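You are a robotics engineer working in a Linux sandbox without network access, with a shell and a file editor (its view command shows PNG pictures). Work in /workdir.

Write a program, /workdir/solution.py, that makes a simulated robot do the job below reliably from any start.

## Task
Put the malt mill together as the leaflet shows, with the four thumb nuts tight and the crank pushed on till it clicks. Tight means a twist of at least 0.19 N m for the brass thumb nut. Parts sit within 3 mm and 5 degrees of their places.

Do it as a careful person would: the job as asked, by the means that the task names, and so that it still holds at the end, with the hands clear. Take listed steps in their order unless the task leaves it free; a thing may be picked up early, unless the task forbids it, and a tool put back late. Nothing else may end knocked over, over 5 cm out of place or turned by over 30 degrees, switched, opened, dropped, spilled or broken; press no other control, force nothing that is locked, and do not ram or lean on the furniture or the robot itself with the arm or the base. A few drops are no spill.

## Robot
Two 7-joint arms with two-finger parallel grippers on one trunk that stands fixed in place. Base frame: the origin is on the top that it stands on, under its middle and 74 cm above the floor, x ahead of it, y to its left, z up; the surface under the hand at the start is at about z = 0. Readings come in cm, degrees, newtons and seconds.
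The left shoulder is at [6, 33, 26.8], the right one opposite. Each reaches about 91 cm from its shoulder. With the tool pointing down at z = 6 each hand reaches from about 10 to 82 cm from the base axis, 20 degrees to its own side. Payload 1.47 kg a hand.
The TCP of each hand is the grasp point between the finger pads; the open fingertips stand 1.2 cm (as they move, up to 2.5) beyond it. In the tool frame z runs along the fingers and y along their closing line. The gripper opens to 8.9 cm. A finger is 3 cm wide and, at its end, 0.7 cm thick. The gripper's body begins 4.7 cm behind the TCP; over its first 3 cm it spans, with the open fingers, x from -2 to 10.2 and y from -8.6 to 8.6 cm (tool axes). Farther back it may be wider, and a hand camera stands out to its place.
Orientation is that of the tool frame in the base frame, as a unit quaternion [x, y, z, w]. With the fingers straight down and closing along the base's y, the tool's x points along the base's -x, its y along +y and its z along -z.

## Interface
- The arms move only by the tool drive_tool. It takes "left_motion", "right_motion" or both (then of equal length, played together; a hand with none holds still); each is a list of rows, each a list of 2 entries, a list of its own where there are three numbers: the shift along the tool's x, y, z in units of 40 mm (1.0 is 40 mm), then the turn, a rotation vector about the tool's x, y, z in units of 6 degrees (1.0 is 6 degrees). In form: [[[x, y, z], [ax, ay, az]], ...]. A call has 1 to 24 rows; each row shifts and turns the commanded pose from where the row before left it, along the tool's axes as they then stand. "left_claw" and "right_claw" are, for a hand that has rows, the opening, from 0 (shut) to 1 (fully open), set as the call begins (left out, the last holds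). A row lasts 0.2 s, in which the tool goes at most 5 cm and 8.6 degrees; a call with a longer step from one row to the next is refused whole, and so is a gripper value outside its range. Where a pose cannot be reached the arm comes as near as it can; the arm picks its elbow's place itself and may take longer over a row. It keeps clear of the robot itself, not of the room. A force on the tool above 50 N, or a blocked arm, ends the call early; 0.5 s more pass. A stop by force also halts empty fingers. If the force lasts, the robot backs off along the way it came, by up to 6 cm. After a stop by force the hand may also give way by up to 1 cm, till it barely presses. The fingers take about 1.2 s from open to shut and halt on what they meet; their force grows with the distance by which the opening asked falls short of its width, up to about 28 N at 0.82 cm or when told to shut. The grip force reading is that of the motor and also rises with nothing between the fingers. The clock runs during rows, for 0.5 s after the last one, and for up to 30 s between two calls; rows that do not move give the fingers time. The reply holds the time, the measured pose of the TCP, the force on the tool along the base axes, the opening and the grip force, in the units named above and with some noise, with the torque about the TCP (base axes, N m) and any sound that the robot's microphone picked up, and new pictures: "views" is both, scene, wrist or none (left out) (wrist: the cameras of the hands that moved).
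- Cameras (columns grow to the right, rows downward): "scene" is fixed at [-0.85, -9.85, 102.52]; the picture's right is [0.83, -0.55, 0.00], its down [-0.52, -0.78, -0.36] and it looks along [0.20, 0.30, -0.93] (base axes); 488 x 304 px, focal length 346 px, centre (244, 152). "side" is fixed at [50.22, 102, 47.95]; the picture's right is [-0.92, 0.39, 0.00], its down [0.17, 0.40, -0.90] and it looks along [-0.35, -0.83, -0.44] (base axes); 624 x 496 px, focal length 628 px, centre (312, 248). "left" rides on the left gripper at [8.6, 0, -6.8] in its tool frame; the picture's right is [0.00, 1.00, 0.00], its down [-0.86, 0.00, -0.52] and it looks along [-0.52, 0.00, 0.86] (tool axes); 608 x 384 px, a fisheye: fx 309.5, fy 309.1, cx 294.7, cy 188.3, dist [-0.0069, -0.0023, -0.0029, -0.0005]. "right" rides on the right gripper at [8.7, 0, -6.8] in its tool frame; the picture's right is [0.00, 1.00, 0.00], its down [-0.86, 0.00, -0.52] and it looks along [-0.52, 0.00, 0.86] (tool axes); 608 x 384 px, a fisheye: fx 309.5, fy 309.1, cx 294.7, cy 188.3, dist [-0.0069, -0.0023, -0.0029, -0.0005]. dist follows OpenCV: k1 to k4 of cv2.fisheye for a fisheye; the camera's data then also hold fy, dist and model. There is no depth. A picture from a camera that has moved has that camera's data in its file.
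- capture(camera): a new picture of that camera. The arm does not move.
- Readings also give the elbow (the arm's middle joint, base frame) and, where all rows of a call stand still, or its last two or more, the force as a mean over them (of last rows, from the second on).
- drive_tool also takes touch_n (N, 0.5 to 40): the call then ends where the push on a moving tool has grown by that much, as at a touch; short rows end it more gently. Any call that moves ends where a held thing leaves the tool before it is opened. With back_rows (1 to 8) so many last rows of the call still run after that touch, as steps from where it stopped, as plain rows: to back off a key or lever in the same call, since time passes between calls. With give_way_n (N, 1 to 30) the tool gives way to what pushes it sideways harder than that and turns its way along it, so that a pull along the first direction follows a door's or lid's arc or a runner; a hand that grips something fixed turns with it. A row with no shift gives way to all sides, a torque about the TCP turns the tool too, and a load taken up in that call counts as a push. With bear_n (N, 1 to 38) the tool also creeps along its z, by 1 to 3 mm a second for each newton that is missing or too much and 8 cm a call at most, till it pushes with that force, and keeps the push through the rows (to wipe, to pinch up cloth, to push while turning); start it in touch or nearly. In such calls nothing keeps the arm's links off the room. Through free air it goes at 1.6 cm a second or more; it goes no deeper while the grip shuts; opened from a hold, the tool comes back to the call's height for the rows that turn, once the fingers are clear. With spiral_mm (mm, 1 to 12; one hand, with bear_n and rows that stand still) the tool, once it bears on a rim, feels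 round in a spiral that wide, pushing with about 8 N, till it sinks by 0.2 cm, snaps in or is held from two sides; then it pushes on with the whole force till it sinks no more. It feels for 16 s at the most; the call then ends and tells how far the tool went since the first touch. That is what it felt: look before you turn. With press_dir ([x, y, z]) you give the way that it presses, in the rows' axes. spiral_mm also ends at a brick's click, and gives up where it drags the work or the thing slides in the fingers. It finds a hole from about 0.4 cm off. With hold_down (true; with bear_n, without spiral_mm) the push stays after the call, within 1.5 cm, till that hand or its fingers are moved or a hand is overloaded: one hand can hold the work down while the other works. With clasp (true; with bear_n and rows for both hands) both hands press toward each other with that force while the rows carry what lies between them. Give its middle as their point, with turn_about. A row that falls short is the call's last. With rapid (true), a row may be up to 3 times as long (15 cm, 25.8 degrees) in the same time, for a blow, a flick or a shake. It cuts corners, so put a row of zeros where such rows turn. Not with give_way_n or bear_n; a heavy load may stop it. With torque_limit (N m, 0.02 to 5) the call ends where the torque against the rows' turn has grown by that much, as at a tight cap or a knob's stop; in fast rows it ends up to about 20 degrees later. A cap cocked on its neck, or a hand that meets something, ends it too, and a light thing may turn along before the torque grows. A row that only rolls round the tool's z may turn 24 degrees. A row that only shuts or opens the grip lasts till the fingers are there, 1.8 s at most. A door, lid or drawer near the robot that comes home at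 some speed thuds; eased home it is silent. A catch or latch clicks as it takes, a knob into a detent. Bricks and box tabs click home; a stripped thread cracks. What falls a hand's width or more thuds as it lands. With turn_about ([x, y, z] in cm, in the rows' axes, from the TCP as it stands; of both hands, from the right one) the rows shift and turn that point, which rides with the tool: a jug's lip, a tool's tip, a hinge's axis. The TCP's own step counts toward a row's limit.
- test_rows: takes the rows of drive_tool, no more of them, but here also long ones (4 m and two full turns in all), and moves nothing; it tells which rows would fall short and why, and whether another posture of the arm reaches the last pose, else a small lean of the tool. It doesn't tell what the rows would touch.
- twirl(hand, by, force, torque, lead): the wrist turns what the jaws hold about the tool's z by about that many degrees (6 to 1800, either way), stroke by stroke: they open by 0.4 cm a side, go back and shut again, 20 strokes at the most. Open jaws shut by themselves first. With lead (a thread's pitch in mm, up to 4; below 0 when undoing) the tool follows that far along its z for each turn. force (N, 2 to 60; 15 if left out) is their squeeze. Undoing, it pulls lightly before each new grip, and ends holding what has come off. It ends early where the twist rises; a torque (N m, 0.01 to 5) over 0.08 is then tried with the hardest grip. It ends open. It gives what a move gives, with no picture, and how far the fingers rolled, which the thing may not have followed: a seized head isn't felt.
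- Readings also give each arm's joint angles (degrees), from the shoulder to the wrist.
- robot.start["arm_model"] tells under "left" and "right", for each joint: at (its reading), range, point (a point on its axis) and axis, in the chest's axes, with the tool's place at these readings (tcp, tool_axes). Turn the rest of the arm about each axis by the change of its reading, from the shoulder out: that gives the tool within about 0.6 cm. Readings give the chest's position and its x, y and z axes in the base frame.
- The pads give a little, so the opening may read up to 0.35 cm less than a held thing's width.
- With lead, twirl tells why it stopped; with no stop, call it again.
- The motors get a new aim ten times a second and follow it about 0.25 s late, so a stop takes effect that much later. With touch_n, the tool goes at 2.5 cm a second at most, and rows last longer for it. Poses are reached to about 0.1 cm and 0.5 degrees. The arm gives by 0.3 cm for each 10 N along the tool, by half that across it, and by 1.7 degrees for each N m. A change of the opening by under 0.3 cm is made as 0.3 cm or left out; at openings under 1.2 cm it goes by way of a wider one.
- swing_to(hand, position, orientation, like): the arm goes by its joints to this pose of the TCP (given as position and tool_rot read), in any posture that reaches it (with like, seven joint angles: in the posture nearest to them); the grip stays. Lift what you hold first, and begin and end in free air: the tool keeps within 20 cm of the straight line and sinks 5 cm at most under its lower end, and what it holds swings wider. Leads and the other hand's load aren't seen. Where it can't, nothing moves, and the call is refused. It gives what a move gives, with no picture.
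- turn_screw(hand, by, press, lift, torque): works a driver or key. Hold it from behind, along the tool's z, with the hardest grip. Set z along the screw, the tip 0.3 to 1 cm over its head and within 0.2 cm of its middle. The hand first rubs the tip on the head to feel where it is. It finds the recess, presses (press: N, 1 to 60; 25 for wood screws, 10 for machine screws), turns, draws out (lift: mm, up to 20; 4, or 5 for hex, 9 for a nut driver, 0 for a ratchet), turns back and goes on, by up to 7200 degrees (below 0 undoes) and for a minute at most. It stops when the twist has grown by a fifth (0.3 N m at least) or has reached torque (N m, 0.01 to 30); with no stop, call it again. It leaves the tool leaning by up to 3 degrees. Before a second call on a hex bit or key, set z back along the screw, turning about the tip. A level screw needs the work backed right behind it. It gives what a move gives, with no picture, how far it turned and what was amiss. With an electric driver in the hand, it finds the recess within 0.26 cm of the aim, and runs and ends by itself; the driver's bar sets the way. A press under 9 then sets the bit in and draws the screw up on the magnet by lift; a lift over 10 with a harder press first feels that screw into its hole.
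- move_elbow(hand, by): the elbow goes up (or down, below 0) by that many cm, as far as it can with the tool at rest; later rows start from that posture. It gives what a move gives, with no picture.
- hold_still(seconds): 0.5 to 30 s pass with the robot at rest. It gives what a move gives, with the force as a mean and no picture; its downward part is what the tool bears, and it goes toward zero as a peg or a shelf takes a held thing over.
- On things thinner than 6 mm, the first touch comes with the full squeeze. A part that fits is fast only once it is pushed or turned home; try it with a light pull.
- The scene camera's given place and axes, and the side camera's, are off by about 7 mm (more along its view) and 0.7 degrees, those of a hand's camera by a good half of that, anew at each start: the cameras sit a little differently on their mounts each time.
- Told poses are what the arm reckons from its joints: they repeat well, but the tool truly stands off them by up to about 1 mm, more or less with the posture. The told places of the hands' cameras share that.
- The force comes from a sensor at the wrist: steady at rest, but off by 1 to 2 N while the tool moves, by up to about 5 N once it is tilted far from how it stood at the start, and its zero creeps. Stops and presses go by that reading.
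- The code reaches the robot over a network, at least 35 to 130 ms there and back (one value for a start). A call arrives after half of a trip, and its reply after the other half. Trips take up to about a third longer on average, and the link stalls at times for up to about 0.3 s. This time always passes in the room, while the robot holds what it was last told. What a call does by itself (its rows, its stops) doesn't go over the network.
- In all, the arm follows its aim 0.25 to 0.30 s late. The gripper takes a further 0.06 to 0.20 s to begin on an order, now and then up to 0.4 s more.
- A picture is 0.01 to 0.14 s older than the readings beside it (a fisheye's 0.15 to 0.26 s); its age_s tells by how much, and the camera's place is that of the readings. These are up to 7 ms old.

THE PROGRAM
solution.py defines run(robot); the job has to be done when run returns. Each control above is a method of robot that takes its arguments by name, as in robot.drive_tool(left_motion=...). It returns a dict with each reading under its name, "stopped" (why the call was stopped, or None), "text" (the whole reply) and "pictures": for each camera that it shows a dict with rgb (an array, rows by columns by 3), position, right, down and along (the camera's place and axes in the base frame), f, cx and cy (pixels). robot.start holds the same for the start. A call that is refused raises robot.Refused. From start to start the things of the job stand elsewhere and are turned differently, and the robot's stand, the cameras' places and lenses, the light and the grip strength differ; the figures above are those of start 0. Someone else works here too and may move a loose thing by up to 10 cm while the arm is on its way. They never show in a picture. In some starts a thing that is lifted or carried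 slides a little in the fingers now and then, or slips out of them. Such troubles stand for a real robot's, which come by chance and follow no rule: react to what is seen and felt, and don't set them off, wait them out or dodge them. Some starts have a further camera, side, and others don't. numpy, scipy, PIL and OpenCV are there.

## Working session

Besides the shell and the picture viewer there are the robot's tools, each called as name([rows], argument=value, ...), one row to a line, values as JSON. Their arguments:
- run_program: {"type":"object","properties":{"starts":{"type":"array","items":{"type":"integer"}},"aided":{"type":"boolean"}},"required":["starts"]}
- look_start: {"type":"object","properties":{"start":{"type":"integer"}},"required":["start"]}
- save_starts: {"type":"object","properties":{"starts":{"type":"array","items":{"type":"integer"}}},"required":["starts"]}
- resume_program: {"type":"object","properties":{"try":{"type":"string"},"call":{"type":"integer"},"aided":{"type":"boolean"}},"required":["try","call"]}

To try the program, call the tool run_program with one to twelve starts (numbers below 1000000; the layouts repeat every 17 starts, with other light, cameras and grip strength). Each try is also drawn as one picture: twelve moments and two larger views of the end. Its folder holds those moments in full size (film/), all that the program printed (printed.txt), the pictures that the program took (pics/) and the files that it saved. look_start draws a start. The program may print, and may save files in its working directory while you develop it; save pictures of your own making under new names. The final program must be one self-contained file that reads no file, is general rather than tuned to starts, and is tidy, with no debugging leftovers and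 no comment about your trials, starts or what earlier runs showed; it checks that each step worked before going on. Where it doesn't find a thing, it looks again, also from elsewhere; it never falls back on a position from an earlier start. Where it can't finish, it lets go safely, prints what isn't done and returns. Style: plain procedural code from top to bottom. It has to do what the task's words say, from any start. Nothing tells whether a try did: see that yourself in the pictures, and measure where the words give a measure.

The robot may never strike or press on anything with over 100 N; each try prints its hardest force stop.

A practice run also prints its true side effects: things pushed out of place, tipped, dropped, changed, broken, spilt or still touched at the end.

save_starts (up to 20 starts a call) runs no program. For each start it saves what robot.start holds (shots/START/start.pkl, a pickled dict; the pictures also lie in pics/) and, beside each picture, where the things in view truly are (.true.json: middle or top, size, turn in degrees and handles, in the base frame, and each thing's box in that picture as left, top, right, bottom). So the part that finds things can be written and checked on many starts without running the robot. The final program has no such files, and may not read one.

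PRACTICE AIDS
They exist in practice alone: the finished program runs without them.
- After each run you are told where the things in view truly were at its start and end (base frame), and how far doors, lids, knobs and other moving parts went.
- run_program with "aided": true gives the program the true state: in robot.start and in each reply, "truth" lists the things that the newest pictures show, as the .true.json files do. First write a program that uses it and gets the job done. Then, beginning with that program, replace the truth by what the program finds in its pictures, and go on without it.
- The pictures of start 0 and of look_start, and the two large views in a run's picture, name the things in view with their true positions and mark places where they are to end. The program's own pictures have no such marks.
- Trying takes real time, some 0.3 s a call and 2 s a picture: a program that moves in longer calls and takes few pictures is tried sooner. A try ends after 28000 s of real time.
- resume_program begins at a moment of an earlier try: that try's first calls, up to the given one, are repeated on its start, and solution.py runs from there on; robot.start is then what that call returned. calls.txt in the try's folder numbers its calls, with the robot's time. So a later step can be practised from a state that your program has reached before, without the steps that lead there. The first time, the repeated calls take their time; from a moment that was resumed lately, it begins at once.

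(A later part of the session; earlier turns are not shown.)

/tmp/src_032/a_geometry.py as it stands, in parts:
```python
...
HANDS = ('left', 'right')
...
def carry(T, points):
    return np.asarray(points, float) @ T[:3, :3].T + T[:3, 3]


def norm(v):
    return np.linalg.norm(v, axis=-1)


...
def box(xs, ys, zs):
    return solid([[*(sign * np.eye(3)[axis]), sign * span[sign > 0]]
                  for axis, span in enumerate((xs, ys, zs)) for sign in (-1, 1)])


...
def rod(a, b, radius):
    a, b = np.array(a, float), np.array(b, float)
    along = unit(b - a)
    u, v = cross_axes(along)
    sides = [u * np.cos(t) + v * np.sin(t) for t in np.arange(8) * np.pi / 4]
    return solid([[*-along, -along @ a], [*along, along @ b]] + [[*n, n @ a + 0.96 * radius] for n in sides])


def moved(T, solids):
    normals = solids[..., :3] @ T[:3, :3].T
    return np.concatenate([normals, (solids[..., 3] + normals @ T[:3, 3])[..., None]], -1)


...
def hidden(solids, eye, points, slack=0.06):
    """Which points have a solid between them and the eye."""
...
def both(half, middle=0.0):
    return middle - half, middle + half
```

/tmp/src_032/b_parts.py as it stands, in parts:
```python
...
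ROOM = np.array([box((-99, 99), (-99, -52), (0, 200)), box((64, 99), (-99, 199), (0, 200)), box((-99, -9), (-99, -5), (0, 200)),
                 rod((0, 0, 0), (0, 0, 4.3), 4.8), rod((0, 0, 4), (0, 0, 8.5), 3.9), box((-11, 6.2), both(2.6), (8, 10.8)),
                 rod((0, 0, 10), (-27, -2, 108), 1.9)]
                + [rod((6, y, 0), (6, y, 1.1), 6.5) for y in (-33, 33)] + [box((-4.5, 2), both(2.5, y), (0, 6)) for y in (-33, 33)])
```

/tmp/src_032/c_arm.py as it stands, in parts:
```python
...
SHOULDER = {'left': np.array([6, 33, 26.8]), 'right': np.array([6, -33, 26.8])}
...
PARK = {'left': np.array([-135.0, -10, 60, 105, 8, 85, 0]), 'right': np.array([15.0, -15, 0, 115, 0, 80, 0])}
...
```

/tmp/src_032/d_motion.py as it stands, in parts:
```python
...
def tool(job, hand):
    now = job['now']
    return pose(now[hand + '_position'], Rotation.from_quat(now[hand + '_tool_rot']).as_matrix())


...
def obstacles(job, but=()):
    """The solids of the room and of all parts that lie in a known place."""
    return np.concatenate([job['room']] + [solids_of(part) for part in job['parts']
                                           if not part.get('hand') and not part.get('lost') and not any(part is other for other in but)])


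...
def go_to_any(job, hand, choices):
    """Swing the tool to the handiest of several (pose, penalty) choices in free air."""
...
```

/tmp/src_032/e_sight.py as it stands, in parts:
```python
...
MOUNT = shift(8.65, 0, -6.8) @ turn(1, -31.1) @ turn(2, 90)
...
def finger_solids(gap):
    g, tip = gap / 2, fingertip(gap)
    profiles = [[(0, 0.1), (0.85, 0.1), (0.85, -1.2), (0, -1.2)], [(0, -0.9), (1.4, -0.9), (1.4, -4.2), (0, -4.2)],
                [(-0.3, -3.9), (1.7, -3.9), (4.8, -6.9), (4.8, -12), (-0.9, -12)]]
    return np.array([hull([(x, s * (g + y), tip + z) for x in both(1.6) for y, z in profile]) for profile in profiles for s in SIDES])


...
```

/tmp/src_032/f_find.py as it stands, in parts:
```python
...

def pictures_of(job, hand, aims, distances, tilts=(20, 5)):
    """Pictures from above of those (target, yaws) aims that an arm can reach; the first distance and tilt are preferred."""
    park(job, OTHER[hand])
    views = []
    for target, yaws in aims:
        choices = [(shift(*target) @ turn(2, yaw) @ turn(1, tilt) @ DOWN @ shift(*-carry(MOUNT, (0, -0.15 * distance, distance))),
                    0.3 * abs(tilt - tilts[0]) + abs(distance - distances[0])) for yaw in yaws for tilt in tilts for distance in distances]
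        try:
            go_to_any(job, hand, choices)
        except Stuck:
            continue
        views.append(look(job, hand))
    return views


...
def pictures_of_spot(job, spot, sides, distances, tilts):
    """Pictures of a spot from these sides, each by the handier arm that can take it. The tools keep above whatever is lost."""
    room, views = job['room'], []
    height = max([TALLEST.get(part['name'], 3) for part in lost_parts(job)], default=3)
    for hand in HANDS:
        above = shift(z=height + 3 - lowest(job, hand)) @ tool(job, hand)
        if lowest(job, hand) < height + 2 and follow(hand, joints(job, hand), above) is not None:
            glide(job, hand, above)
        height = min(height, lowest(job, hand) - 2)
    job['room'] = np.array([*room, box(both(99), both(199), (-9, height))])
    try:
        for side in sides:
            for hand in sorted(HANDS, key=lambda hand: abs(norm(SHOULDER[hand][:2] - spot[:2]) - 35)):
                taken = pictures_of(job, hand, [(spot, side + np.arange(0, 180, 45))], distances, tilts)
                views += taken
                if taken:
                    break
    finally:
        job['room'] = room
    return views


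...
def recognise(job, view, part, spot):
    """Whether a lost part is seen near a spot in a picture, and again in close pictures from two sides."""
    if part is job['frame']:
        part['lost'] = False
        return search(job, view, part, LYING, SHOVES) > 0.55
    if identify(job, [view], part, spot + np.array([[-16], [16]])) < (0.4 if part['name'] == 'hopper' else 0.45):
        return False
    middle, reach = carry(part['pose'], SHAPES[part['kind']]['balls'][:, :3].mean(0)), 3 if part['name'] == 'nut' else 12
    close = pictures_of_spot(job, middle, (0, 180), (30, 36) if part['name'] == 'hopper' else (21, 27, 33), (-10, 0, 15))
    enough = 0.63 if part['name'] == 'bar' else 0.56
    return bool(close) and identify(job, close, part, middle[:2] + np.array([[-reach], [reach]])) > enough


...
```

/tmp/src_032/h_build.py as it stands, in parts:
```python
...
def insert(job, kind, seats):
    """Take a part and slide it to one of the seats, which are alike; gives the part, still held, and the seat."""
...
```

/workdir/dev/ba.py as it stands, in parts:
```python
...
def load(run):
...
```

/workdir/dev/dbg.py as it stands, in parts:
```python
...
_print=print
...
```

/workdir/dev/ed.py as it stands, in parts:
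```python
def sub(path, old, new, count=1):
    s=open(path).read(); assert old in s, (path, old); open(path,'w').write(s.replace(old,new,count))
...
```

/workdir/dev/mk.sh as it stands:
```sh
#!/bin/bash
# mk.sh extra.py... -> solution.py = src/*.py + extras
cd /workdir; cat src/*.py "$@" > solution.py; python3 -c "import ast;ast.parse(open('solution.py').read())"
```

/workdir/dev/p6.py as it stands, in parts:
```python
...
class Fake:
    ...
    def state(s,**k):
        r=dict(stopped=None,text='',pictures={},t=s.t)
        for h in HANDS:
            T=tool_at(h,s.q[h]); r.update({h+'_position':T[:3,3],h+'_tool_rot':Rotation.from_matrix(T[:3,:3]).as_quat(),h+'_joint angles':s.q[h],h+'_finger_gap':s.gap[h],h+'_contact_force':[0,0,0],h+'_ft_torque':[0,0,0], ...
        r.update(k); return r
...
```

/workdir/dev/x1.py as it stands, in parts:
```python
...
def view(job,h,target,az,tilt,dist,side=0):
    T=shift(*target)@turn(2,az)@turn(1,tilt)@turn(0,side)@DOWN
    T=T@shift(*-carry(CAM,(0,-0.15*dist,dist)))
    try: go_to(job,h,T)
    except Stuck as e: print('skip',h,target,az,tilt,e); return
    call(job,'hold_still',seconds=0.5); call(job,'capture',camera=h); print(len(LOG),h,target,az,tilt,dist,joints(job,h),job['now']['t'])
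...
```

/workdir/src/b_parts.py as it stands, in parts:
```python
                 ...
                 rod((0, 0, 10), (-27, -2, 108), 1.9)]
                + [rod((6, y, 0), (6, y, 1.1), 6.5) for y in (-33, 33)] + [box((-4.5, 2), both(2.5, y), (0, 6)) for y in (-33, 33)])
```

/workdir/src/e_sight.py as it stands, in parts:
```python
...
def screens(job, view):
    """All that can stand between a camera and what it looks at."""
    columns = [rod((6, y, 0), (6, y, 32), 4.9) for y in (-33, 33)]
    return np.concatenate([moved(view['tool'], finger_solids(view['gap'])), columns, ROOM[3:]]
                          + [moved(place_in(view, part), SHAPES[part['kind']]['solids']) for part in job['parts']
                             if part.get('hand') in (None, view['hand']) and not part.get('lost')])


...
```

View /workdir/v/a.png

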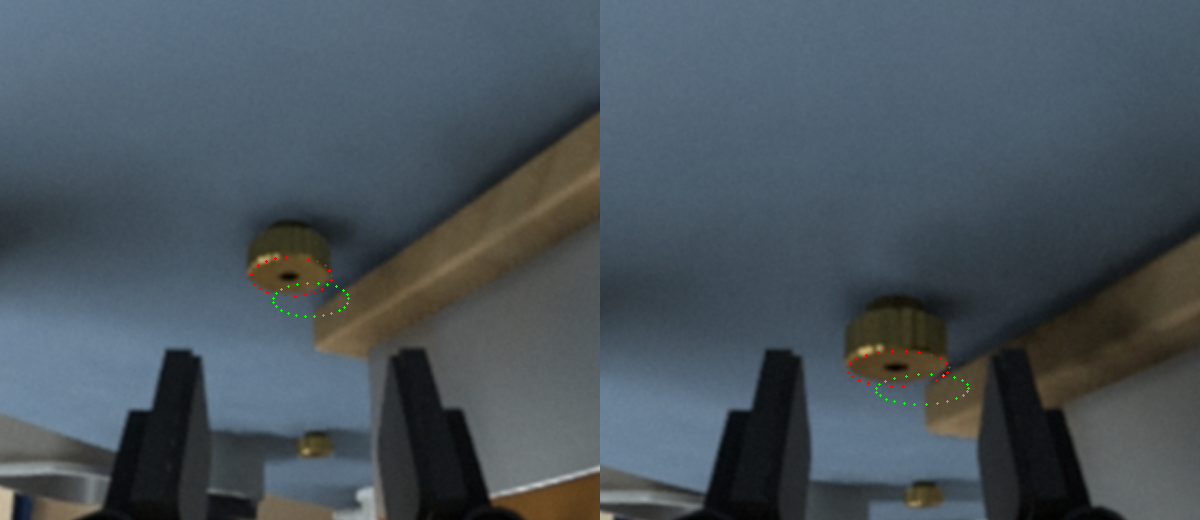

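```bash
cd /workdir && cat dev/ed.py && cat dev/fakeall.sh && sed -n 1,200p dev/p6.py
```

```text
def sub(path, old, new, count=1):
    s=open(path).read(); assert old in s, (path, old); open(path,'w').write(s.replace(old,new,count))
def cut(path, a, b, new):
    s=open(path).read(); i=s.index(a); j=s.index(b,i) if b else len(s); open(path,'w').write(s[:i]+new+s[j:])
A,B,C,D,S,F,G,H=['/workdir/src/'+n+'.py' for n in 'a_geometry b_parts c_arm d_motion e_sight f_find g_handle h_build'.split()]
#!/bin/bash
export OMP_NUM_THREADS=1; cd /workdir; python3 dev/p6.py 0 1 2 3 4 5 6 7 8 > /tmp/a.txt 2>&1 & python3 dev/p6.py 9 10 11 12 13 14 15 16 > /tmp/b.txt 2>&1; wait; cat /tmp/a.txt /tmp/b.txt | grep -v "put together" | grep -v "^  File" | cut -c1-130 | sed 's/^#[0-9]* //' | uniq -c
# offline: whole sequence with a kinematic stand-in (no vision, no contact)
import glob,sys,os,pickle,time
src=''.join(open(f).read() for f in sorted(glob.glob('/workdir/src/*.py')))+open('/workdir/dev/dbg.py').read()
exec(compile(src,'all','exec'))
L=open('/workdir/dev/lib.py').read(); exec(L[L.index('def truth_parts'):L.index('def survey_run')])
MATEND=[62,62,67,62,62,62,67,67,67,57,57,62,62,62,67,56.5,62]
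def stack():
    f=sys._getframe(); o=[]
    while f: o.append(f.f_code.co_name); f=f.f_back
    return o
inside=lambda n: n in stack()
class Fake:
    class Refused(Exception): pass
    def __init__(s,start):
        st=pickle.load(open(f'/workdir/shots/{start}/start.pkl','rb')); s.q={h:np.array(st[h+'_joint angles']) for h in HANDS}; s.gap={h:8.88 for h in HANDS}; s.t=0; s.start=s.state(); s.low=99
    def state(s,**k):
        r=dict(stopped=None,text='',pictures={},t=s.t)
        for h in HANDS:
            T=tool_at(h,s.q[h]); r.update({h+'_position':T[:3,3],h+'_tool_rot':Rotation.from_matrix(T[:3,:3]).as_quat(),h+'_joint angles':s.q[h],h+'_finger_gap':s.gap[h],h+'_contact_force':[0,0,0],h+'_ft_torque':[0,0,0],h+'_grip_force':0})
        r.update(k); return r
    def swing_to(s,hand,position,orientation,like):
        s.t+=1+abs(s.q[hand]-like).max()/50; s.q[hand]=np.array(like); return s.state()
    def test_rows(s,**a): return dict(text='')
    def twirl(s,**a): s.t+=25; s.gap[a['hand']]=3.6; return s.state(stopped='torque asked for')
    def drive_tool(s,**a):
        h='left' if 'left_motion' in a else 'right'; job=JOB['job']; T=tool_at(h,s.q[h]); s.t+=0.6
        if h+'_claw' in a:
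            g=a[h+'_claw']*FULL_GAP; s.t+=0.5
            if g==0:
                near=[p for p in job['parts'] if p['kind'] in WIDTH and (p.get('hand')==h or (not p.get('hand') and distance_to(solids_of(p),carry(T,[(x,y,z) for x in (-1,0,1) for y in np.linspace(-.5,.5,9)*s.gap[h] for z in (1.6,2.2)])).min()<0.15))]
                near.sort(key=lambda p:(p.get('hand')!=h,p['kind']!='nut',p['kind'] in('frame','cradle')))
                g=WIDTH[near[0]['kind']] if near else 0
            s.gap[h]=g
        for d,r in a[h+'_motion']:
            v=np.r_[np.array(d)*4,np.array(r)*6]; s.t+=max(0.2,norm(v[:3])/2.5*('touch_n' in a))
            if not v.any(): continue
            if 'touch_n' in a and inside('press_bar'): v=v*5/5.4
            T=T@twist(v); P=follow(h,s.q[h],T)
            if P is None: tr('  FAKE cannot follow',s.q[h],stack()[4:9]); return s.state(text='out of reach')
            s.q[h]=P[-1]
            room=arm_room(job,h,P[-1:],tool_balls(job,h))[0]
            if room<0.5: tr('  FAKE arm room',room,stack()[4:9])
        if a.get('hold_down'): s.held=True; tr('  HELD',carry(inv(job['frame']['pose']),T[:3,3]),T[:3,2],h,'room',arm_room(job,h,s.q[h][None],tool_balls(job,h)))
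        if inside('bear_on_hub'): return s.state(text='heard: snap')
        if a.get('torque_limit'): return s.state(stopped='torque')
        return s.state()
load_on_hub=lambda job,crank: (np.array([sys._getframe(1).f_locals['push'],0,0,0,0,0]),np.eye(4))
twist_on=lambda job,hand: 0.35
look=lambda job,hand: {'hand':hand}
refine=lambda *a,**k: None
match=lambda *a,**k: (0.8,100)
search=lambda *a,**k: 0.8
def survey(job):
    T=truth_of(S)
    for p in job['parts']:
        q=next(q for q in T if q['kind']==p['kind']); T.remove(q) if False else T.pop([id(x) for x in T].index(id(q))); p.update(pose=q['pose'],lost=False)
    job['mount']={h:MOUNT for h in HANDS}; job['mat end']=MATEND[S%17]; job['room']=np.array([*ROOM,box((-99,99),(job['mat end']+3,199),(0,10.5))])
_pp=print
def print(*a):
    if a[0]=='Mishap:' and 'first' not in JOB:
        JOB['first']=1; pickle.dump({k:v for k,v in JOB['job'].items() if k!='robot'},open('first.pkl','wb'))
    _pp(*a)
for S in map(int,sys.argv[1:]):
    os.makedirs(f'/workdir/fake/{S}',exist_ok=True); os.chdir(f'/workdir/fake/{S}'); LOG.clear(); TRACE.clear(); JOB.clear(); t=time.time(); os.path.exists('first.pkl') and os.remove('first.pkl')
    R=Fake(S); run(R); os.remove('log.pkl'); pickle.dump({k:v for k,v in JOB['job'].items() if k!='robot'},open('last.pkl','wb'))
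    _print('layout',S,'sim %.0f real %.0f'%(R.t,time.time()-t),'takes',sum('took' in l for l in TRACE),'fake',sum('FAKE' in l for l in TRACE),'frame',JOB['job']['frame']['pose'][:2,3],round(yaw_of(JOB['job']['frame']['pose'])),flush=True)
```

```bash
cd /workdir && python3 - <<'E'
import sys; sys.path.insert(0,'dev')
from ed import *
sub(B,"""                + [rod((6, y, 0), (6, y, 1.1), 6.5) for y in (-33, 33)] + [box((-4.5, 2), both(2.5, y), (0, 6)) for y in (-33, 33)])
""","""                + [rod((6, y, 0), (6, y, 1.1), 6.5) for y in (-33, 33)] + [box((-4.5, 2), both(2.5, y), (0, 6)) for y in (-33, 33)])
COLUMNS = np.array([rod((6, y, 0), (6, y, 32), 4.9) for y in (-33, 33)])
""")
sub(S,"""    columns = [rod((6, y, 0), (6, y, 32), 4.9) for y in (-33, 33)]
    return np.concatenate([moved(view['tool'], finger_solids(view['gap'])), columns, ROOM[3:]]""","""    return np.concatenate([moved(view['tool'], finger_solids(view['gap'])), COLUMNS, ROOM[3:]]""")
sub(F,'''def pictures_of(job, hand, aims, distances, tilts=(20, 5)):
    """Pictures from above of those (target, yaws) aims that an arm can reach; the first distance and tilt are preferred."""
''','''def in_plain_sight(job, T, point):
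    """Whether the camera of a tool at this pose sees a point well past all that is known."""
    return not hidden(np.concatenate([COLUMNS, ROOM[3:], obstacles(job)[len(job['room']):]]), (T @ MOUNT)[:3, 3], point[None], -0.6)[0]


def pictures_of(job, hand, aims, distances, tilts=(20, 5), plain=False):
    """Pictures from above of those (target, yaws) aims that an arm can reach; the first distance and tilt are preferred."""
''')
sub(F,"""            go_to_any(job, hand, choices)
""","""            go_to_any(job, hand, [(T, penalty) for T, penalty in choices if not plain or in_plain_sight(job, T, target)])
""")
sub(F,'''    """Pictures of a spot from these sides, each by the handier arm that can take it. The tools keep above whatever is lost."""
    room, views = job['room'], []
''','''    """Pictures of a spot from these sides, in plain sight if that can be. The tools keep above whatever is lost."""
    room, views = job['room'], []
    hands = sorted(HANDS, key=lambda hand: abs(norm(SHOULDER[hand][:2] - spot[:2]) - 35))
''')
sub(F,"""            for hand in sorted(HANDS, key=lambda hand: abs(norm(SHOULDER[hand][:2] - spot[:2]) - 35)):
                taken = pictures_of(job, hand, [(spot, side + np.arange(0, 180, 45))], distances, tilts)
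""","""            for plain, hand in itertools.product((True, False), hands):
                taken = pictures_of(job, hand, [(spot, side + np.arange(0, 180, 45))], distances, tilts, plain)
""")
sub(F,"""    enough = 0.63 if""","""    close = [view for view in close if in_plain_sight(job, view['tool'], middle)] or close
    enough = 0.63 if""")
E
sed -n '/^def in_plain_sight/,/^def seek/p' src/f_find.py; cat dev/p7.py
```

```text
def in_plain_sight(job, T, point):
    """Whether the camera of a tool at this pose sees a point well past all that is known."""
    return not hidden(np.concatenate([COLUMNS, ROOM[3:], obstacles(job)[len(job['room']):]]), (T @ MOUNT)[:3, 3], point[None], -0.6)[0]


def pictures_of(job, hand, aims, distances, tilts=(20, 5), plain=False):
    """Pictures from above of those (target, yaws) aims that an arm can reach; the first distance and tilt are preferred."""
    park(job, OTHER[hand])
    views = []
    for target, yaws in aims:
        choices = [(shift(*target) @ turn(2, yaw) @ turn(1, tilt) @ DOWN @ shift(*-carry(MOUNT, (0, -0.15 * distance, distance))),
                    0.3 * abs(tilt - tilts[0]) + abs(distance - distances[0])) for yaw in yaws for tilt in tilts for distance in distances]
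        try:
            go_to_any(job, hand, [(T, penalty) for T, penalty in choices if not plain or in_plain_sight(job, T, target)])
        except Stuck:
            continue
        views.append(look(job, hand))
    return views


def pictures_of_frame(job, hand, tilts):
    """Pictures of the frame from both of its long sides."""
    T = job['frame']['pose']
    aims = [(carry(T, (0, 4 * side, 6)), yaw_of(T) - 90 * side + np.array([0, -30, 30])) for side in SIDES]
    return pictures_of(job, hand, aims, (27, 33), tilts)


def lost_parts(job):
    return [part for part in job['parts'] if part.get('lost') and part['kind'] not in FIXTURES]


def lowest(job, hand):
    """The height of the lowest point of a tool."""
    balls = tool_balls(job, hand)
    return (carry(tool(job, hand), balls[:, :3])[:, 2] - balls[:, 3]).min()


def pictures_of_spot(job, spot, sides, distances, tilts):
    """Pictures of a spot from these sides, in plain sight if that can be. The tools keep above whatever is lost."""
    room, views = job['room'], []
    hands = sorted(HANDS, key=lambda hand: abs(norm(SHOULDER[hand][:2] - spot[:2]) - 35))
    height = max([TALLEST.get(part['name'], 3) for part in lost_parts(job)], default=3)
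    for hand in HANDS:
        above = shift(z=height + 3 - lowest(job, hand)) @ tool(job, hand)
        if lowest(job, hand) < height + 2 and follow(hand, joints(job, hand), above) is not None:
            glide(job, hand, above)
        height = min(height, lowest(job, hand) - 2)
    job['room'] = np.array([*room, box(both(99), both(199), (-9, height))])
    try:
        for side in sides:
            for plain, hand in itertools.product((True, False), hands):
                taken = pictures_of(job, hand, [(spot, side + np.arange(0, 180, 45))], distances, tilts, plain)
                views += taken
                if taken:
                    break
    finally:
        job['room'] = room
    return views


def lose(part):
    """Note that a part has to be looked for."""
    part.update(kind=part['name'], hand=None, lost=True)


def review(job, view):
    """Note as lost each lying part that a picture ought to show well and does not."""
    for part in lying_parts(job, None):
        near = norm(camera_of(job, view)[:3, 3] - part['pose'][:3, 3]) < 48
        if part['kind'] not in FIXTURES and near and exposure(job, [view], part) > 0.7:
            before = part['pose']
            refine(job, [view], [(part, LYING)])
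            if match(job, view, part)[0] < 0.3:
                lose(part)
            part['pose'] = before


def recognise(job, view, part, spot):
    """Whether a lost part is seen near a spot in a picture, and again in close pictures from two sides."""
    if part is job['frame']:
        part['lost'] = False
        return search(job, view, part, LYING, SHOVES) > 0.55
    if identify(job, [view], part, spot + np.array([[-16], [16]])) < (0.4 if part['name'] == 'hopper' else 0.45):
        return False
    middle, reach = carry(part['pose'], SHAPES[part['kind']]['balls'][:, :3].mean(0)), 3 if part['name'] == 'nut' else 12
    close = pictures_of_spot(job, middle, (0, 180), (30, 36) if part['name'] == 'hopper' else (21, 27, 33), (-10, 0, 15))
    close = [view for view in close if in_plain_sight(job, view['tool'], middle)] or close
    enough = 0.63 if part['name'] == 'bar' else 0.56
    return bool(close) and identify(job, close, part, middle[:2] + np.array([[-reach], [reach]])) > enough


def seek(job, place=None):
# offline: recovery planning for fallen parts.  p7.py seed kind...
import sys
args=sys.argv[1:]; sys.argv=sys.argv[:1]
exec(open('/workdir/dev/p6.py').read())
import copy
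def seek(job):
    for p in lost_parts(job):
        T=p['true']; best=None
        for kind in [p['name']]+[k for k in FALLEN if FALLEN[k][0]==p['name']]:
            tilt=FALLEN[kind][1] if kind in FALLEN else np.eye(4)
            for Sy in (ALL_TURNS if p['name']=='nut' else HALF_TURNS):
                P=T@Sy@inv(tilt)
                if best is None or P[2,2]>best[0]: best=(P[2,2],kind,P)
        p.update(kind=best[1],lost=False); p['pose']=level(p,best[2]); CHAIN.append(best[1])
_lose=lose
def lose(p):
    p['true']=p['pose']@(FALLEN[p['kind']][1] if p['kind'] in FALLEN else np.eye(4)); _lose(p)
rng=np.random.default_rng(int(args[0])); N=int(args[1]); kinds=args[2:] or list(FALLEN)+['idler','drive']
os.chdir('/tmp'); _print_=_print; print=lambda *a: MIS.append(str(a[1]))
for kind in kinds:
  for n in range(N):
    S=int(rng.integers(17)); name=FALLEN[kind][0] if kind in FALLEN else kind
    last=pickle.load(open(f'/workdir/fake/{S}/last.pkl','rb'))
    R=Fake(S); R.q={h:PARK[h].copy() for h in HANDS}; LOG.clear(); TRACE.clear(); MIS=[]; CHAIN=[]
    job=last; job.update(robot=R,now=R.state()); JOB['job']=job
    order=['block','idler','drive','bar','nut','hopper','crank']
    for p in job['parts']:
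        p['tried grips']=[]; p['tried places']=[]
        if p['name'] in order and order.index(p['name'])>order.index(name):
            p.update(on=None); T=[q for q in truth_of(S) if q['kind']==p['name']]; k=[id(q) for q in job['parts'] if q['name']==p['name']].index(id(p)); p['pose']=T[k]['pose']
            if spacing('frame',job['frame']['pose'][None],p['kind'],p['pose'])[0]<2: p['pose']=shift(200,0,0)
    part=[p for p in job['parts'] if p['name']==name][-1]; seat=part['seat']; part.update(on=None,kind=kind)
    while True:
        xy=job['frame']['pose'][:2,3]+rng.normal(0,16,2); part['pose']=shift(*xy,SHAPES[kind]['rest'])@turn(2,rng.uniform(0,360))
        if 8<xy[0]<48 and -20<xy[1]<50 and not overlaps(job,part) and min(spacing(kind,part['pose'][None],o['kind'],o['pose'])[0] for o in lying_parts(job,part))>0: break
    gapf=spacing(kind,part['pose'][None],'frame',job['frame']['pose'])[0]; P0=part['pose']
    pickle.dump({k:v for k,v in job.items() if k!='robot'},open(f'/workdir/fake/drop_{kind.replace(" ","_")}_{args[0]}_{n}.pkl','wb'))
    st=[s for s in plan_of_work() if (s[1] is mount_crank and name=='crank') or (s[1] is mount_part and s[2]==name and norm(s[3][0][:2,3]-seat[:2,3])<0.1)][0]
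    t=time.time(); ok=persist(job,*st[1:])
    _print_('%-18s'%kind,n,'L%2d'%S,P0[:2,3].round(),'%4.0f'%yaw_of(P0),'gap %4.1f'%gapf,'ok  ' if ok else 'FAIL','takes',sum('took' in l for l in TRACE),'fake',sum('FAKE' in l for l in TRACE),CHAIN,list(dict.fromkeys(MIS)),'%.0fs'%(time.time()-t),flush=True)
```

```bash
cd /workdir && python3 - <<'E'
import sys; sys.path.insert(0,'dev')
from ed import *
sub(B,"COLUMNS = np.array([rod((6, y, 0), (6, y, 32), 4.9) for y in (-33, 33)])\n","\n# What stands on the mat and can block a camera's view: the mast and the arms' columns.\nPOSTS = np.array([*ROOM[3:], *(rod((6, y, 0), (6, y, 32), 4.9) for y in (-33, 33))])\n")
sub(S,"COLUMNS, ROOM[3:]]","POSTS]")
sub(F,"np.concatenate([COLUMNS, ROOM[3:], obstacles(job)[len(job['room']):]])","obstacles(dict(job, room=POSTS))")
E
cat > dev/p8.py <<'E'
# offline: are there plain close views of spots round the mill?
import sys
args=sys.argv[1:]; sys.argv=sys.argv[:1]
exec(open('/workdir/dev/p6.py').read())
look=lambda job,hand: {'hand':hand,'tool':tool(job,hand)}
os.chdir('/tmp')
for S in map(int,args):
    job=pickle.load(open(f'/workdir/fake/{S}/last.pkl','rb')); out=[]; t=time.time()
    job['parts']=[p for p in job['parts'] if p['name'] not in ('hopper','crank')]
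    for x,y in [(-10.6,-4.4),(-10,0),(-10,5),(0,9),(0,-9),(10,0),(10,5),(10,-5),(6,9),(-6,-9),(7.7,0)]:
        R=Fake(S); R.q={h:PARK[h].copy() for h in HANDS}; job.update(robot=R,now=R.state()); JOB['job']=job
        spot=carry(job['frame']['pose'],(x,y,1.2+2*(x==7.7)))
        V=pictures_of_spot(job,spot,(0,180),(21,27,33),(-10,0,15))
        out.append(''.join(v['hand'][0].upper() if in_plain_sight(job,v['tool'],spot) else v['hand'][0] for v in V))
    _print(S,out,'%.0fs'%(time.time()-t),flush=True)
E
OMP_NUM_THREADS=1 timeout 500 python3 dev/p8.py 13 0 2 7 16
```

```text
13 ['LL', 'LL', 'LL', 'LL', 'LL', 'LL', 'LL', 'LL', 'LL', 'LL', 'LL'] 5s
0 ['LL', 'LL', 'LL', 'LL', 'LL', 'LL', 'LL', 'LL', 'LL', 'LL', 'LL'] 5s
2 ['LL', 'LL', 'LL', 'LL', 'LL', 'LL', 'LL', 'LL', 'LL', 'LL', 'LL'] 6s
7 ['LL', 'LL', 'LL', 'LL', 'LL', 'LL', 'LL', 'LL', 'LL', 'LL', 'LL'] 5s
16 ['LL', 'LL', 'LL', 'LL', 'LL', 'LL', 'LL', 'LL', 'LL', 'LL', 'LL'] 5s
```

```bash
cd /workdir && dev/mk.sh dev/dbg.py
```

```text
(no output)
```

run_program(starts=[251,250,246,252])

```text
start 251: the program ran to its end; ended at 1009 s after 538 calls; force stops 0; side effects: none; picture: runs/034_start251/film.png
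truly, at the start (base frame, cm): mill frame middle [29.5, 12.9, 7.3], turned -178.0 degrees; bronze bearing block middle [21.5, 30.2, 1.1], turned -66.0 degrees; black bearing bar middle [35.8, 28.9, 1.4], turned -103.0 degrees; bronze bearing block middle [21.5, 40.2, 1.1], turned -105.0 degrees; black bearing bar middle [36.9, 36.6, 1.4], turned -88.0 degrees; long drive roller middle [22.2, -7.0, 2.2], turned 171.0 degrees; short idler roller middle [29.3, -7.0, 2.2], turned 171.0 degrees; grain hopper middle [25.0, 52.3, 5.0], turned -170.0 degrees; brass thumb nut middle [9.6, -0.9, 0.9], turned -168.0 degrees; brass thumb nut middle [5.2, 19.0, 0.9], turned 164.0 degrees; brass thumb nut middle [21.1, 23.7, 0.9], turned 90.0 degrees; brass thumb nut middle [14.5, 15.1, 0.9], turned -63.0 degrees; red handled crank middle [40.4, -9.3, 1.2], turned 17.0 degrees; mill leaflet middle [59.8, 23.2, 13.3], turned -88.0 degrees; roller cradle middle [25.8, -6.4, 1.1], turned -99.0 degrees; red banded airlock middle [42.2, 68.5, 5.5], turned 90.0 degrees
truly, at the end (base frame, cm): mill frame middle [30.0, 14.9, 7.3], turned -59.0 degrees; bronze bearing block middle [26.9, 20.1, 9.9], turned -59.0 degrees; black bearing bar middle [27.0, 20.1, 12.4], turned -59.0 degrees; bronze bearing block middle [33.1, 9.8, 9.9], turned -60.0 degrees; black bearing bar middle [33.1, 9.8, 12.4], turned -59.0 degrees; long drive roller middle [29.3, 13.1, 11.0], turned 31.0 degrees; short idler roller middle [31.3, 15.9, 11.0], turned -149.0 degrees; grain hopper middle [25.0, 52.3, 5.0], turned -170.0 degrees; brass thumb nut middle [28.9, 7.3, 14.0], turned -141.0 degrees; brass thumb nut middle [10.6, 27.0, 1.1], turned -28.0 degrees; brass thumb nut middle [37.2, 12.2, 14.0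], turned 64.0 degrees; brass thumb nut middle [22.8, 17.7, 14.0], turned -59.0 degrees; red handled crank middle [40.4, -9.3, 1.2], turned 17.0 degrees; red bung middle [20.7, 75.5, 1.6], turned 90.0 degrees; yellow bung middle [20.7, 68.5, 1.6], turned 90.0 degrees; blue bung middle [20.7, 82.5, 1.6], turned 90.0 degrees
#224 Mishap: the right arm was stopped on its way
#290 Mishap: the nut is not where it was
#352 Mishap: the tipped nut is not between the fingers
#380 Mishap: the tipped nut is not between the fingers
#404 Mishap: the tipped nut is not between the fingers
#430 Mishap: the tipped nut is not between the fingers
#456 Mishap: the tipped nut is not between the fingers
#481 Mishap: the tipped nut is not between the fingers
#506 Mishap: the tipped nut is not between the fingers
#533 Mishap: the tipped nut is not between the fingers
#538 Not done: thumb nut, nut tightened, nut tightened, nut tightened, nut tightened, hopper, crank, crank left hanging down

start 250: the program ran to its end; ended at 1064 s after 619 calls; force stops 0; side effects: none; picture: runs/034_start250/film.png
truly, at the start (base frame, cm): mill frame middle [26.8, 17.9, 7.3], turned 180.0 degrees; bronze bearing block middle [11.7, 17.4, 1.1], turned -17.0 degrees; black bearing bar middle [22.9, 35.0, 1.4], turned 83.0 degrees; bronze bearing block middle [14.6, 49.1, 1.1], turned -4.0 degrees; black bearing bar middle [46.4, 44.5, 1.4], turned 179.0 degrees; long drive roller middle [17.9, -7.2, 2.2], turned 178.0 degrees; short idler roller middle [24.9, -6.3, 2.2], turned 178.0 degrees; grain hopper middle [33.7, 48.9, 5.0], turned 63.0 degrees; brass thumb nut middle [34.1, 32.8, 0.9], turned -119.0 degrees; brass thumb nut middle [7.1, 3.6, 0.9], turned 80.0 degrees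; brass thumb nut middle [31.2, -17.0, 0.9], turned 23.0 degrees; brass thumb nut middle [46.9, -3.8, 0.9], turned -16.0 degrees; red handled crank middle [37.1, -1.2, 1.2], turned 29.0 degrees; red banded airlock middle [42.2, 68.5, 5.5], turned 90.0 degrees; white airlock bell middle [34.7, 68.5, 2.1], turned 90.0 degrees; blue banded airlock middle [42.2, 75.5, 5.5], turned 90.0 degrees
truly, at the end (base frame, cm): mill frame middle [29.0, 16.0, 7.3], turned -60.0 degrees; bronze bearing block middle [26.0, 21.2, 9.9], turned -60.0 degrees; black bearing bar middle [26.0, 21.2, 12.4], turned 120.0 degrees; bronze bearing block middle [32.0, 10.9, 9.9], turned -60.0 degrees; black bearing bar middle [32.1, 10.8, 12.4], turned 120.0 degrees; long drive roller middle [28.2, 14.3, 11.0], turned -150.0 degrees; short idler roller middle [30.4, 16.9, 11.0], turned -150.0 degrees; grain hopper middle [29.0, 16.1, 17.6], turned 120.0 degrees; brass thumb nut middle [27.8, 8.4, 13.4], turned -21.0 degrees; brass thumb nut middle [30.1, 23.6, 13.4], turned 51.0 degrees; brass thumb nut middle [36.1, 13.2, 13.4], turned 30.0 degrees; brass thumb nut middle [21.8, 18.8, 13.4], turned 48.0 degrees; red handled crank middle [34.6, 3.2, 7.3], turned -150.0 degrees; red bung middle [20.7, 75.5, 1.6], turned 90.0 degrees; yellow bung middle [20.7, 68.5, 1.6], turned 90.0 degrees; blue bung middle [20.7, 82.5, 1.6], turned 90.0 degrees
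#259 Mishap: the fingers cannot get round the nut
#266 Mishap: the nut is not where it was
#282 Mishap: the fingers cannot get round the nut
#619 The mill is put together.

start 246: the program ran to its end; ended at 1184 s after 688 calls; force stops 0; side effects: none; picture: runs/034_start246/film.png
truly, at the start (base frame, cm): mill frame middle [26.6, 27.1, 7.3], turned 116.0 degrees; bronze bearing block middle [6.7, 40.8, 1.1], turned -80.0 degrees; black bearing bar middle [36.4, 45.1, 1.4], turned -117.0 degrees; bronze bearing block middle [7.3, 20.5, 1.1], turned 179.0 degrees; black bearing bar middle [10.2, 49.0, 1.4], turned 91.0 degrees; long drive roller middle [14.7, 2.4, 2.2], turned -180.0 degrees; short idler roller middle [21.7, 3.7, 2.2], turned -180.0 degrees; grain hopper middle [37.8, 60.0, 5.0], turned -26.0 degrees; brass thumb nut middle [-1.8, 7.4, 0.9], turned 107.0 degrees; brass thumb nut middle [43.1, 0.8, 0.9], turned 53.0 degrees; brass thumb nut middle [32.6, 7.3, 0.9], turned -3.0 degrees; brass thumb nut middle [28.8, 12.5, 0.9], turned -77.0 degrees; red handled crank middle [32.7, -3.7, 1.2], turned 9.0 degrees; mill leaflet middle [54.1, 27.0, 13.3], turned -90.0 degrees; roller cradle middle [18.1, 3.7, 1.1], turned -90.0 degrees; red banded airlock middle [37.2, 73.5, 5.5], turned 90.0 degrees
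truly, at the end (base frame, cm): mill frame middle [31.9, 21.2, 7.3], turned -78.0 degrees; bronze bearing block middle [33.1, 15.4, 9.9], turned -78.0 degrees; black bearing bar middle [33.2, 15.3, 12.4], turned 102.0 degrees; bronze bearing block middle [30.7, 27.0, 9.9], turned 102.0 degrees; black bearing bar middle [30.7, 27.1, 12.4], turned 102.0 degrees; long drive roller middle [30.6, 19.8, 11.0], turned -168.0 degrees; short idler roller middle [33.5, 21.6, 11.0], turned -168.0 degrees; grain hopper middle [31.9, 21.3, 17.6], turned -77.0 degrees; brass thumb nut middle [35.4, 28.1, 13.4], turned 156.0 degrees; brass thumb nut middle [37.9, 16.3, 13.4], turned 42.0 degrees; brass thumb nut middle [28.5, 14.3, 13.4], turned 10.0 degrees; brass thumb nut middle [26.0, 26.1, 13.4], turned -59.0 degrees; red handled crank middle [33.3, 7.3, 7.3], turned 14.0 degrees; yellow bung middle [15.7, 73.5, 1.6], turned 90.0 degrees; red banded airlock middle [37.2, 73.5, 5.5], turned 90.0 degrees; white airlock bell middle [29.7, 73.5, 2.1], turned 90.0 degrees
#190 Mishap: the bar is not where it was
#366 Mishap: the fingers cannot get round the nut
#687 The mill is put together.

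start 252: the program ran to its end; ended at 1105 s after 607 calls; force stops 0; side effects: none; picture: runs/034_start252/film.png
truly, at the start (base frame, cm): mill frame middle [28.8, 25.7, 7.3], turned -87.0 degrees; bronze bearing block middle [44.4, 13.3, 1.1], turned 7.0 degrees; black bearing bar middle [43.8, 26.9, 1.4], turned 142.0 degrees; bronze bearing block middle [20.8, 44.6, 1.1], turned -87.0 degrees; black bearing bar middle [37.1, 48.4, 1.4], turned -80.0 degrees; long drive roller middle [21.1, -2.3, 2.2], turned 169.0 degrees; short idler roller middle [28.2, -2.4, 2.2], turned 169.0 degrees; grain hopper middle [20.6, 57.2, 5.0], turned 86.0 degrees; brass thumb nut middle [30.7, 39.5, 0.9], turned 136.0 degrees; brass thumb nut middle [15.9, 23.1, 0.9], turned 138.0 degrees; brass thumb nut middle [13.0, 17.8, 0.9], turned -153.0 degrees; brass thumb nut middle [11.8, 8.3, 0.9], turned -157.0 degrees; red handled crank middle [46.4, -0.6, 1.2], turned 13.0 degrees; roller cradle middle [24.7, -1.8, 1.1], turned -101.0 degrees; mill leaflet middle [59.8, 30.7, 13.3], turned -90.0 degrees; red banded airlock middle [42.2, 73.5, 5.5], turned 90.0 degrees
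truly, at the end (base frame, cm): mill frame middle [31.0, 19.0, 7.3], turned -72.0 degrees; bronze bearing block middle [29.2, 24.7, 9.9], turned 109.0 degrees; black bearing bar middle [32.9, 13.4, 12.4], turned 108.0 degrees; bronze bearing block middle [32.9, 13.4, 9.9], turned -72.0 degrees; black bearing bar middle [29.2, 24.7, 12.4], turned -72.0 degrees; long drive roller middle [29.9, 17.5, 11.0], turned -162.0 degrees; short idler roller middle [32.6, 19.5, 11.0], turned -162.0 degrees; grain hopper middle [31.0, 19.0, 17.6], turned 109.0 degrees; brass thumb nut middle [28.3, 11.8, 13.4], turned 36.0 degrees; brass thumb nut middle [33.7, 26.2, 13.4], turned 104.0 degrees; brass thumb nut middle [37.4, 14.8, 13.4], turned 168.0 degrees; brass thumb nut middle [24.5, 23.2, 13.4], turned 165.0 degrees; red handled crank middle [34.0, 5.4, 7.3], turned 19.0 degrees; yellow bung middle [20.7, 73.5, 1.6], turned 90.0 degrees; blue dust cap middle [28.0, 73.5, 0.6], turned 90.0 degrees; white airlock bell middle [34.7, 73.5, 2.1], turned 90.0 degrees
#255 Mishap: the fingers cannot get round the nut
#517 Mishap: the hopper is not where it was
#607 The mill is put together.
```

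```bash
cd /workdir; awk '$1>=212 && $1<=432' runs/034_start251/trace.txt | grep -v "path " | cut -c1-190
```

```text
 212   373   match mount_part nut 0.70 60 off [ -6.05  -4.85  13.2    0.15   0.28 -30.05]
 212   373 STEP mount_part nut
 212   373   plan plan_from nut [21.09 23.72] None 0.0s
 212   373   plan plan_from nut [ 5.22 19.02] ('right', 20, 'pitch 0', array([37.2, 12.2])) 0.2s
 212   373   plan plan_from nut [ 9.57 -0.89] None 0.0s
 217   380   match take nut 0.73 60 [ 5.29 19.01  0.04] -30.1
 220   383   match take nut 0.76 60 [ 5.28 18.99  0.08] -29.2
 222   386   took nut right 2.59 27.90
 224   389   STOP stopped (right hand): the held thing left the tool; the commanded pose is now the measured one F [0.2, 0.2, -0.5] T [-0.05, 0.02, 0.01]
 224   389 PRINT Mishap: the right arm was stopped on its way
 230   397   identify 1 tipped nut 0.80 [ 7.72 26.2   0.51] -31 0.8s
 237   414   identify 2 tipped nut 0.72 [ 7.64 26.2   0.52] -31 0.5s
 237   414   plan plan_from nut [21.09 23.72] None 0.0s
 237   414   plan plan_from nut [ 9.57 -0.89] None 0.0s
 237   414   plan plan_from nut [29.5 33.5] ('left', 22, 'pitch 0', array([37.2, 12.2])) 0.3s
 237   414   plan plan_relocation nut [21.09 23.72] ('left', 42, 'pitch 30', array([29.5, 33.5])) 0.3s
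 241   424   match take nut 0.51 52 [21.22 23.78  0.02] 60.2
 244   427   match take nut 0.47 48 [21.18 23.7   0.04] 60.2
 246   431   took nut left 2.47 28.10
 263   448   match relocate nut 0.57 52 [29.59 33.57  0.02] 60.2
 263   448   plan plan_from nut [29.59 33.57] ('left', 21, 'pitch 0', array([37.2, 12.2])) 0.3s
 263   448   plan plan_from nut [ 9.57 -0.89] None 0.0s
 266   452   match take nut 0.76 61 [29.61 33.53  0.03] 30.0
 269   455   match take nut 0.82 61 [29.61 33.53  0.05] 29.3
 271   458   took nut left 2.57 27.80
 276   466   search nut 0.77 [-0.03 -0.01  0.02 -0.1  -0.19  0.  ]
 276   466   match sight_frame frame 0.63 659 [30.02 14.97  0.16] -59.1
 278   469   search nut 0.79 [-0.02 -0.01  0.01 -0.22  0.   -0.  ]
 278   469   match sight_frame frame 0.62 606 [30.01 14.99  0.13] -59.0
 280   473   STOP stopped in row 7 (left hand): the force on the tool changed by as much as was asked; the commanded pose now li F [2.0, -2.8, -0.5] T [-0.13, -0.07, 0.0]
 280   473   inserted [ 0.06 -0.06  0.07 -0.38 -0.14  0.26] F [ 3.43  0.27 -0.49] T [-0.13, -0.07, 0.0]
 283   476   match mount_part nut 0.71 60 off [ 6.01  4.71 13.31  0.58 -0.07 60.04]
 283   476 STEP mount_part nut
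 283   476   plan plan_from nut [ 9.57 -0.89] None 0.0s
 283   476   plan plan_from nut [16.   0.5] ('left', 5, 'pitch 0', array([29. ,  7.3])) 0.4s
 283   476   plan plan_relocation nut [ 9.57 -0.89] ('left', 9, 'pitch 15', array([16. ,  0.5])) 0.5s
 287   483   match take nut 0.50 52 [ 9.71 -0.92  0.02] -29.9
 290   487   match take nut 0.11 46 [ 9.7  -0.95  0.03] -30.2
 290   487 PRINT Mishap: the nut is not where it was
 294   492   identify 1 nut 0.85 [ 9.63 -0.96  0.11] -0 1.0s
 299   502   identify 2 nut 0.69 [ 9.53 -0.86  0.04] 1 0.7s
 299   502   plan plan_from nut [ 9.53 -0.86] None 0.0s
 299   502   plan plan_from nut [16.   0.5] ('left', 4, 'pitch 0', array([29. ,  7.3])) 0.4s
 299   502   plan plan_relocation nut [ 9.53 -0.86] ('left', 7, 'pitch 15', array([16. ,  0.5])) 0.2s
 302   507   match take nut 0.75 66 [ 9.53 -0.9   0.08] -179.3
 305   511   match take nut 0.75 69 [ 9.61 -0.9   0.13] -179.2
 307   514   took nut left 2.57 27.80
 324   532   match relocate nut 0.73 65 [15.95  0.46  0.01] -179.3
 324   532   plan plan_from nut [15.95  0.46] ('left', 4, 'pitch 0', array([29. ,  7.3])) 0.4s
 327   535   match take nut 0.81 61 [15.93  0.49  0.  ] 150.8
 330   538   match take nut 0.81 60 [16.03  0.44  0.23] 150.8
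 332   542   took nut left 2.52 27.60
 336   546   search nut 0.86 [-0.21  0.01  0.11  0.04  2.11  0.01]
 336   546   match sight_frame frame 0.62 1051 [29.96 15.09  0.07] -59.2
 338   550   search nut 0.82 [-0.23  0.01  0.13  0.07  2.52  0.01]
 338   550   match sight_frame frame 0.64 999 [29.94 15.07  0.08] -59.2
 340   553   STOP stopped in row 7 (left hand): the force on the tool changed by as much as was asked; the commanded pose now li F [-0.6, -0.4, 0.7] T [0.01, -0.01, -0.01]
 340   553   inserted [ 0.12  0.09  0.12  0.05 -0.16 -0.11] F [ 0.03 -0.72  0.7 ] T [0.01, -0.01, -0.01]
 343   556   match mount_part nut 0.81 61 off [   6.06   -4.84   13.26   -0.64   -0.67 -119.92]
 343   556 STEP mount_part nut
 343   556   plan plan_turning tipped nut [ 7.64 26.2 ] None 0.1s
 343   556   plan plan_turning tipped nut [16.  8.] ('right', 17, 'pitch 15', array([ 41.5, -20.5])) 1.2s
 343   556   plan plan_relocation tipped nut [ 7.64 26.2 ] ('left', 34, 'pitch 30', array([16.,  8.])) 1.3s
 347   568   match take tipped nut 0.80 58 [ 7.65 26.23  0.66] -30.0
 350   571   match take tipped nut 0.84 52 [ 7.64 26.14  0.78] -28.0
 352   575   STOP stopped in row 1 (left hand): the held thing left the tool; the commanded pose is now the measured one F [0.1, 0.0, 0.4] T [-0.06, 0.01, 0.0]
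 352   575 PRINT Mishap: the tipped nut is not between the fingers
 360   592   identify 1 tipped nut 0.75 [ 8.19 26.19  0.55] -77 1.0s
 368   612   identify 2 tipped nut 0.75 [ 7.82 26.12  0.49] -57 0.6s
 368   612   plan plan_turning tipped nut [ 7.82 26.12] None 0.5s
 368   612   plan plan_turning tipped nut [16.   9.5] ('right', 14, 'pitch 15', array([ 40. , -26.5])) 1.2s
 368   612   plan plan_relocation tipped nut [ 7.82 26.12] ('right', 36, 'pitch 30', array([16. ,  9.5])) 1.5s
 375   632   match take tipped nut 0.75 52 [ 7.84 26.07  0.64] -57.7
 378   636   match take tipped nut 0.69 50 [ 7.91 26.02  0.75] -58.2
 380   640 PRINT Mishap: the tipped nut is not between the fingers
 388   656   identify 1 tipped nut 0.82 [ 6.92 26.29  0.52] -80 1.0s
 396   677   identify 2 tipped nut 0.73 [ 7.04 26.36  0.54] -91 0.7s
 396   677   plan plan_turning tipped nut [ 7.04 26.36] None 0.5s
 396   677   plan plan_turning tipped nut [16.   9.5] ('right', 14, 'pitch 15', array([ 34. , -29.5])) 1.2s
 396   677   plan plan_relocation tipped nut [ 7.04 26.36] ('left', 34, 'pitch 30', array([16. ,  9.5])) 1.7s
 399   690   match take tipped nut 0.76 52 [ 7.13 26.49  0.58] -90.2
 402   694   match take tipped nut 0.65 52 [ 7.09 26.26  0.74] -89.2
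 404   698   STOP stopped in row 1 (left hand): the held thing left the tool; the commanded pose is now the measured one F [-0.4, -0.8, 1.6] T [-0.02, 0.0, 0.01]
 404   698 PRINT Mishap: the tipped nut is not between the fingers
 413   717   identify 1 tipped nut 0.82 [ 7.58 26.31  0.53] -70 1.1s
 421   737   identify 2 tipped nut 0.78 [ 7.19 26.21  0.51] -51 0.7s
 421   737   plan plan_turning tipped nut [ 7.19 26.21] None 0.1s
 421   737   plan plan_turning tipped nut [16.  8.] ('right', 14, 'pitch 15', array([ 37. , -17.5])) 1.7s
 421   737   plan plan_relocation tipped nut [ 7.19 26.21] ('left', 35, 'pitch 30', array([16.,  8.])) 1.7s
 425   752   match take tipped nut 0.76 57 [ 7.28 26.17  0.69] -53.7
 428   755   match take tipped nut 0.70 56 [ 7.3  26.21  0.74] -55.6
 430   759 PRINT Mishap: the tipped nut is not between the fingers
```

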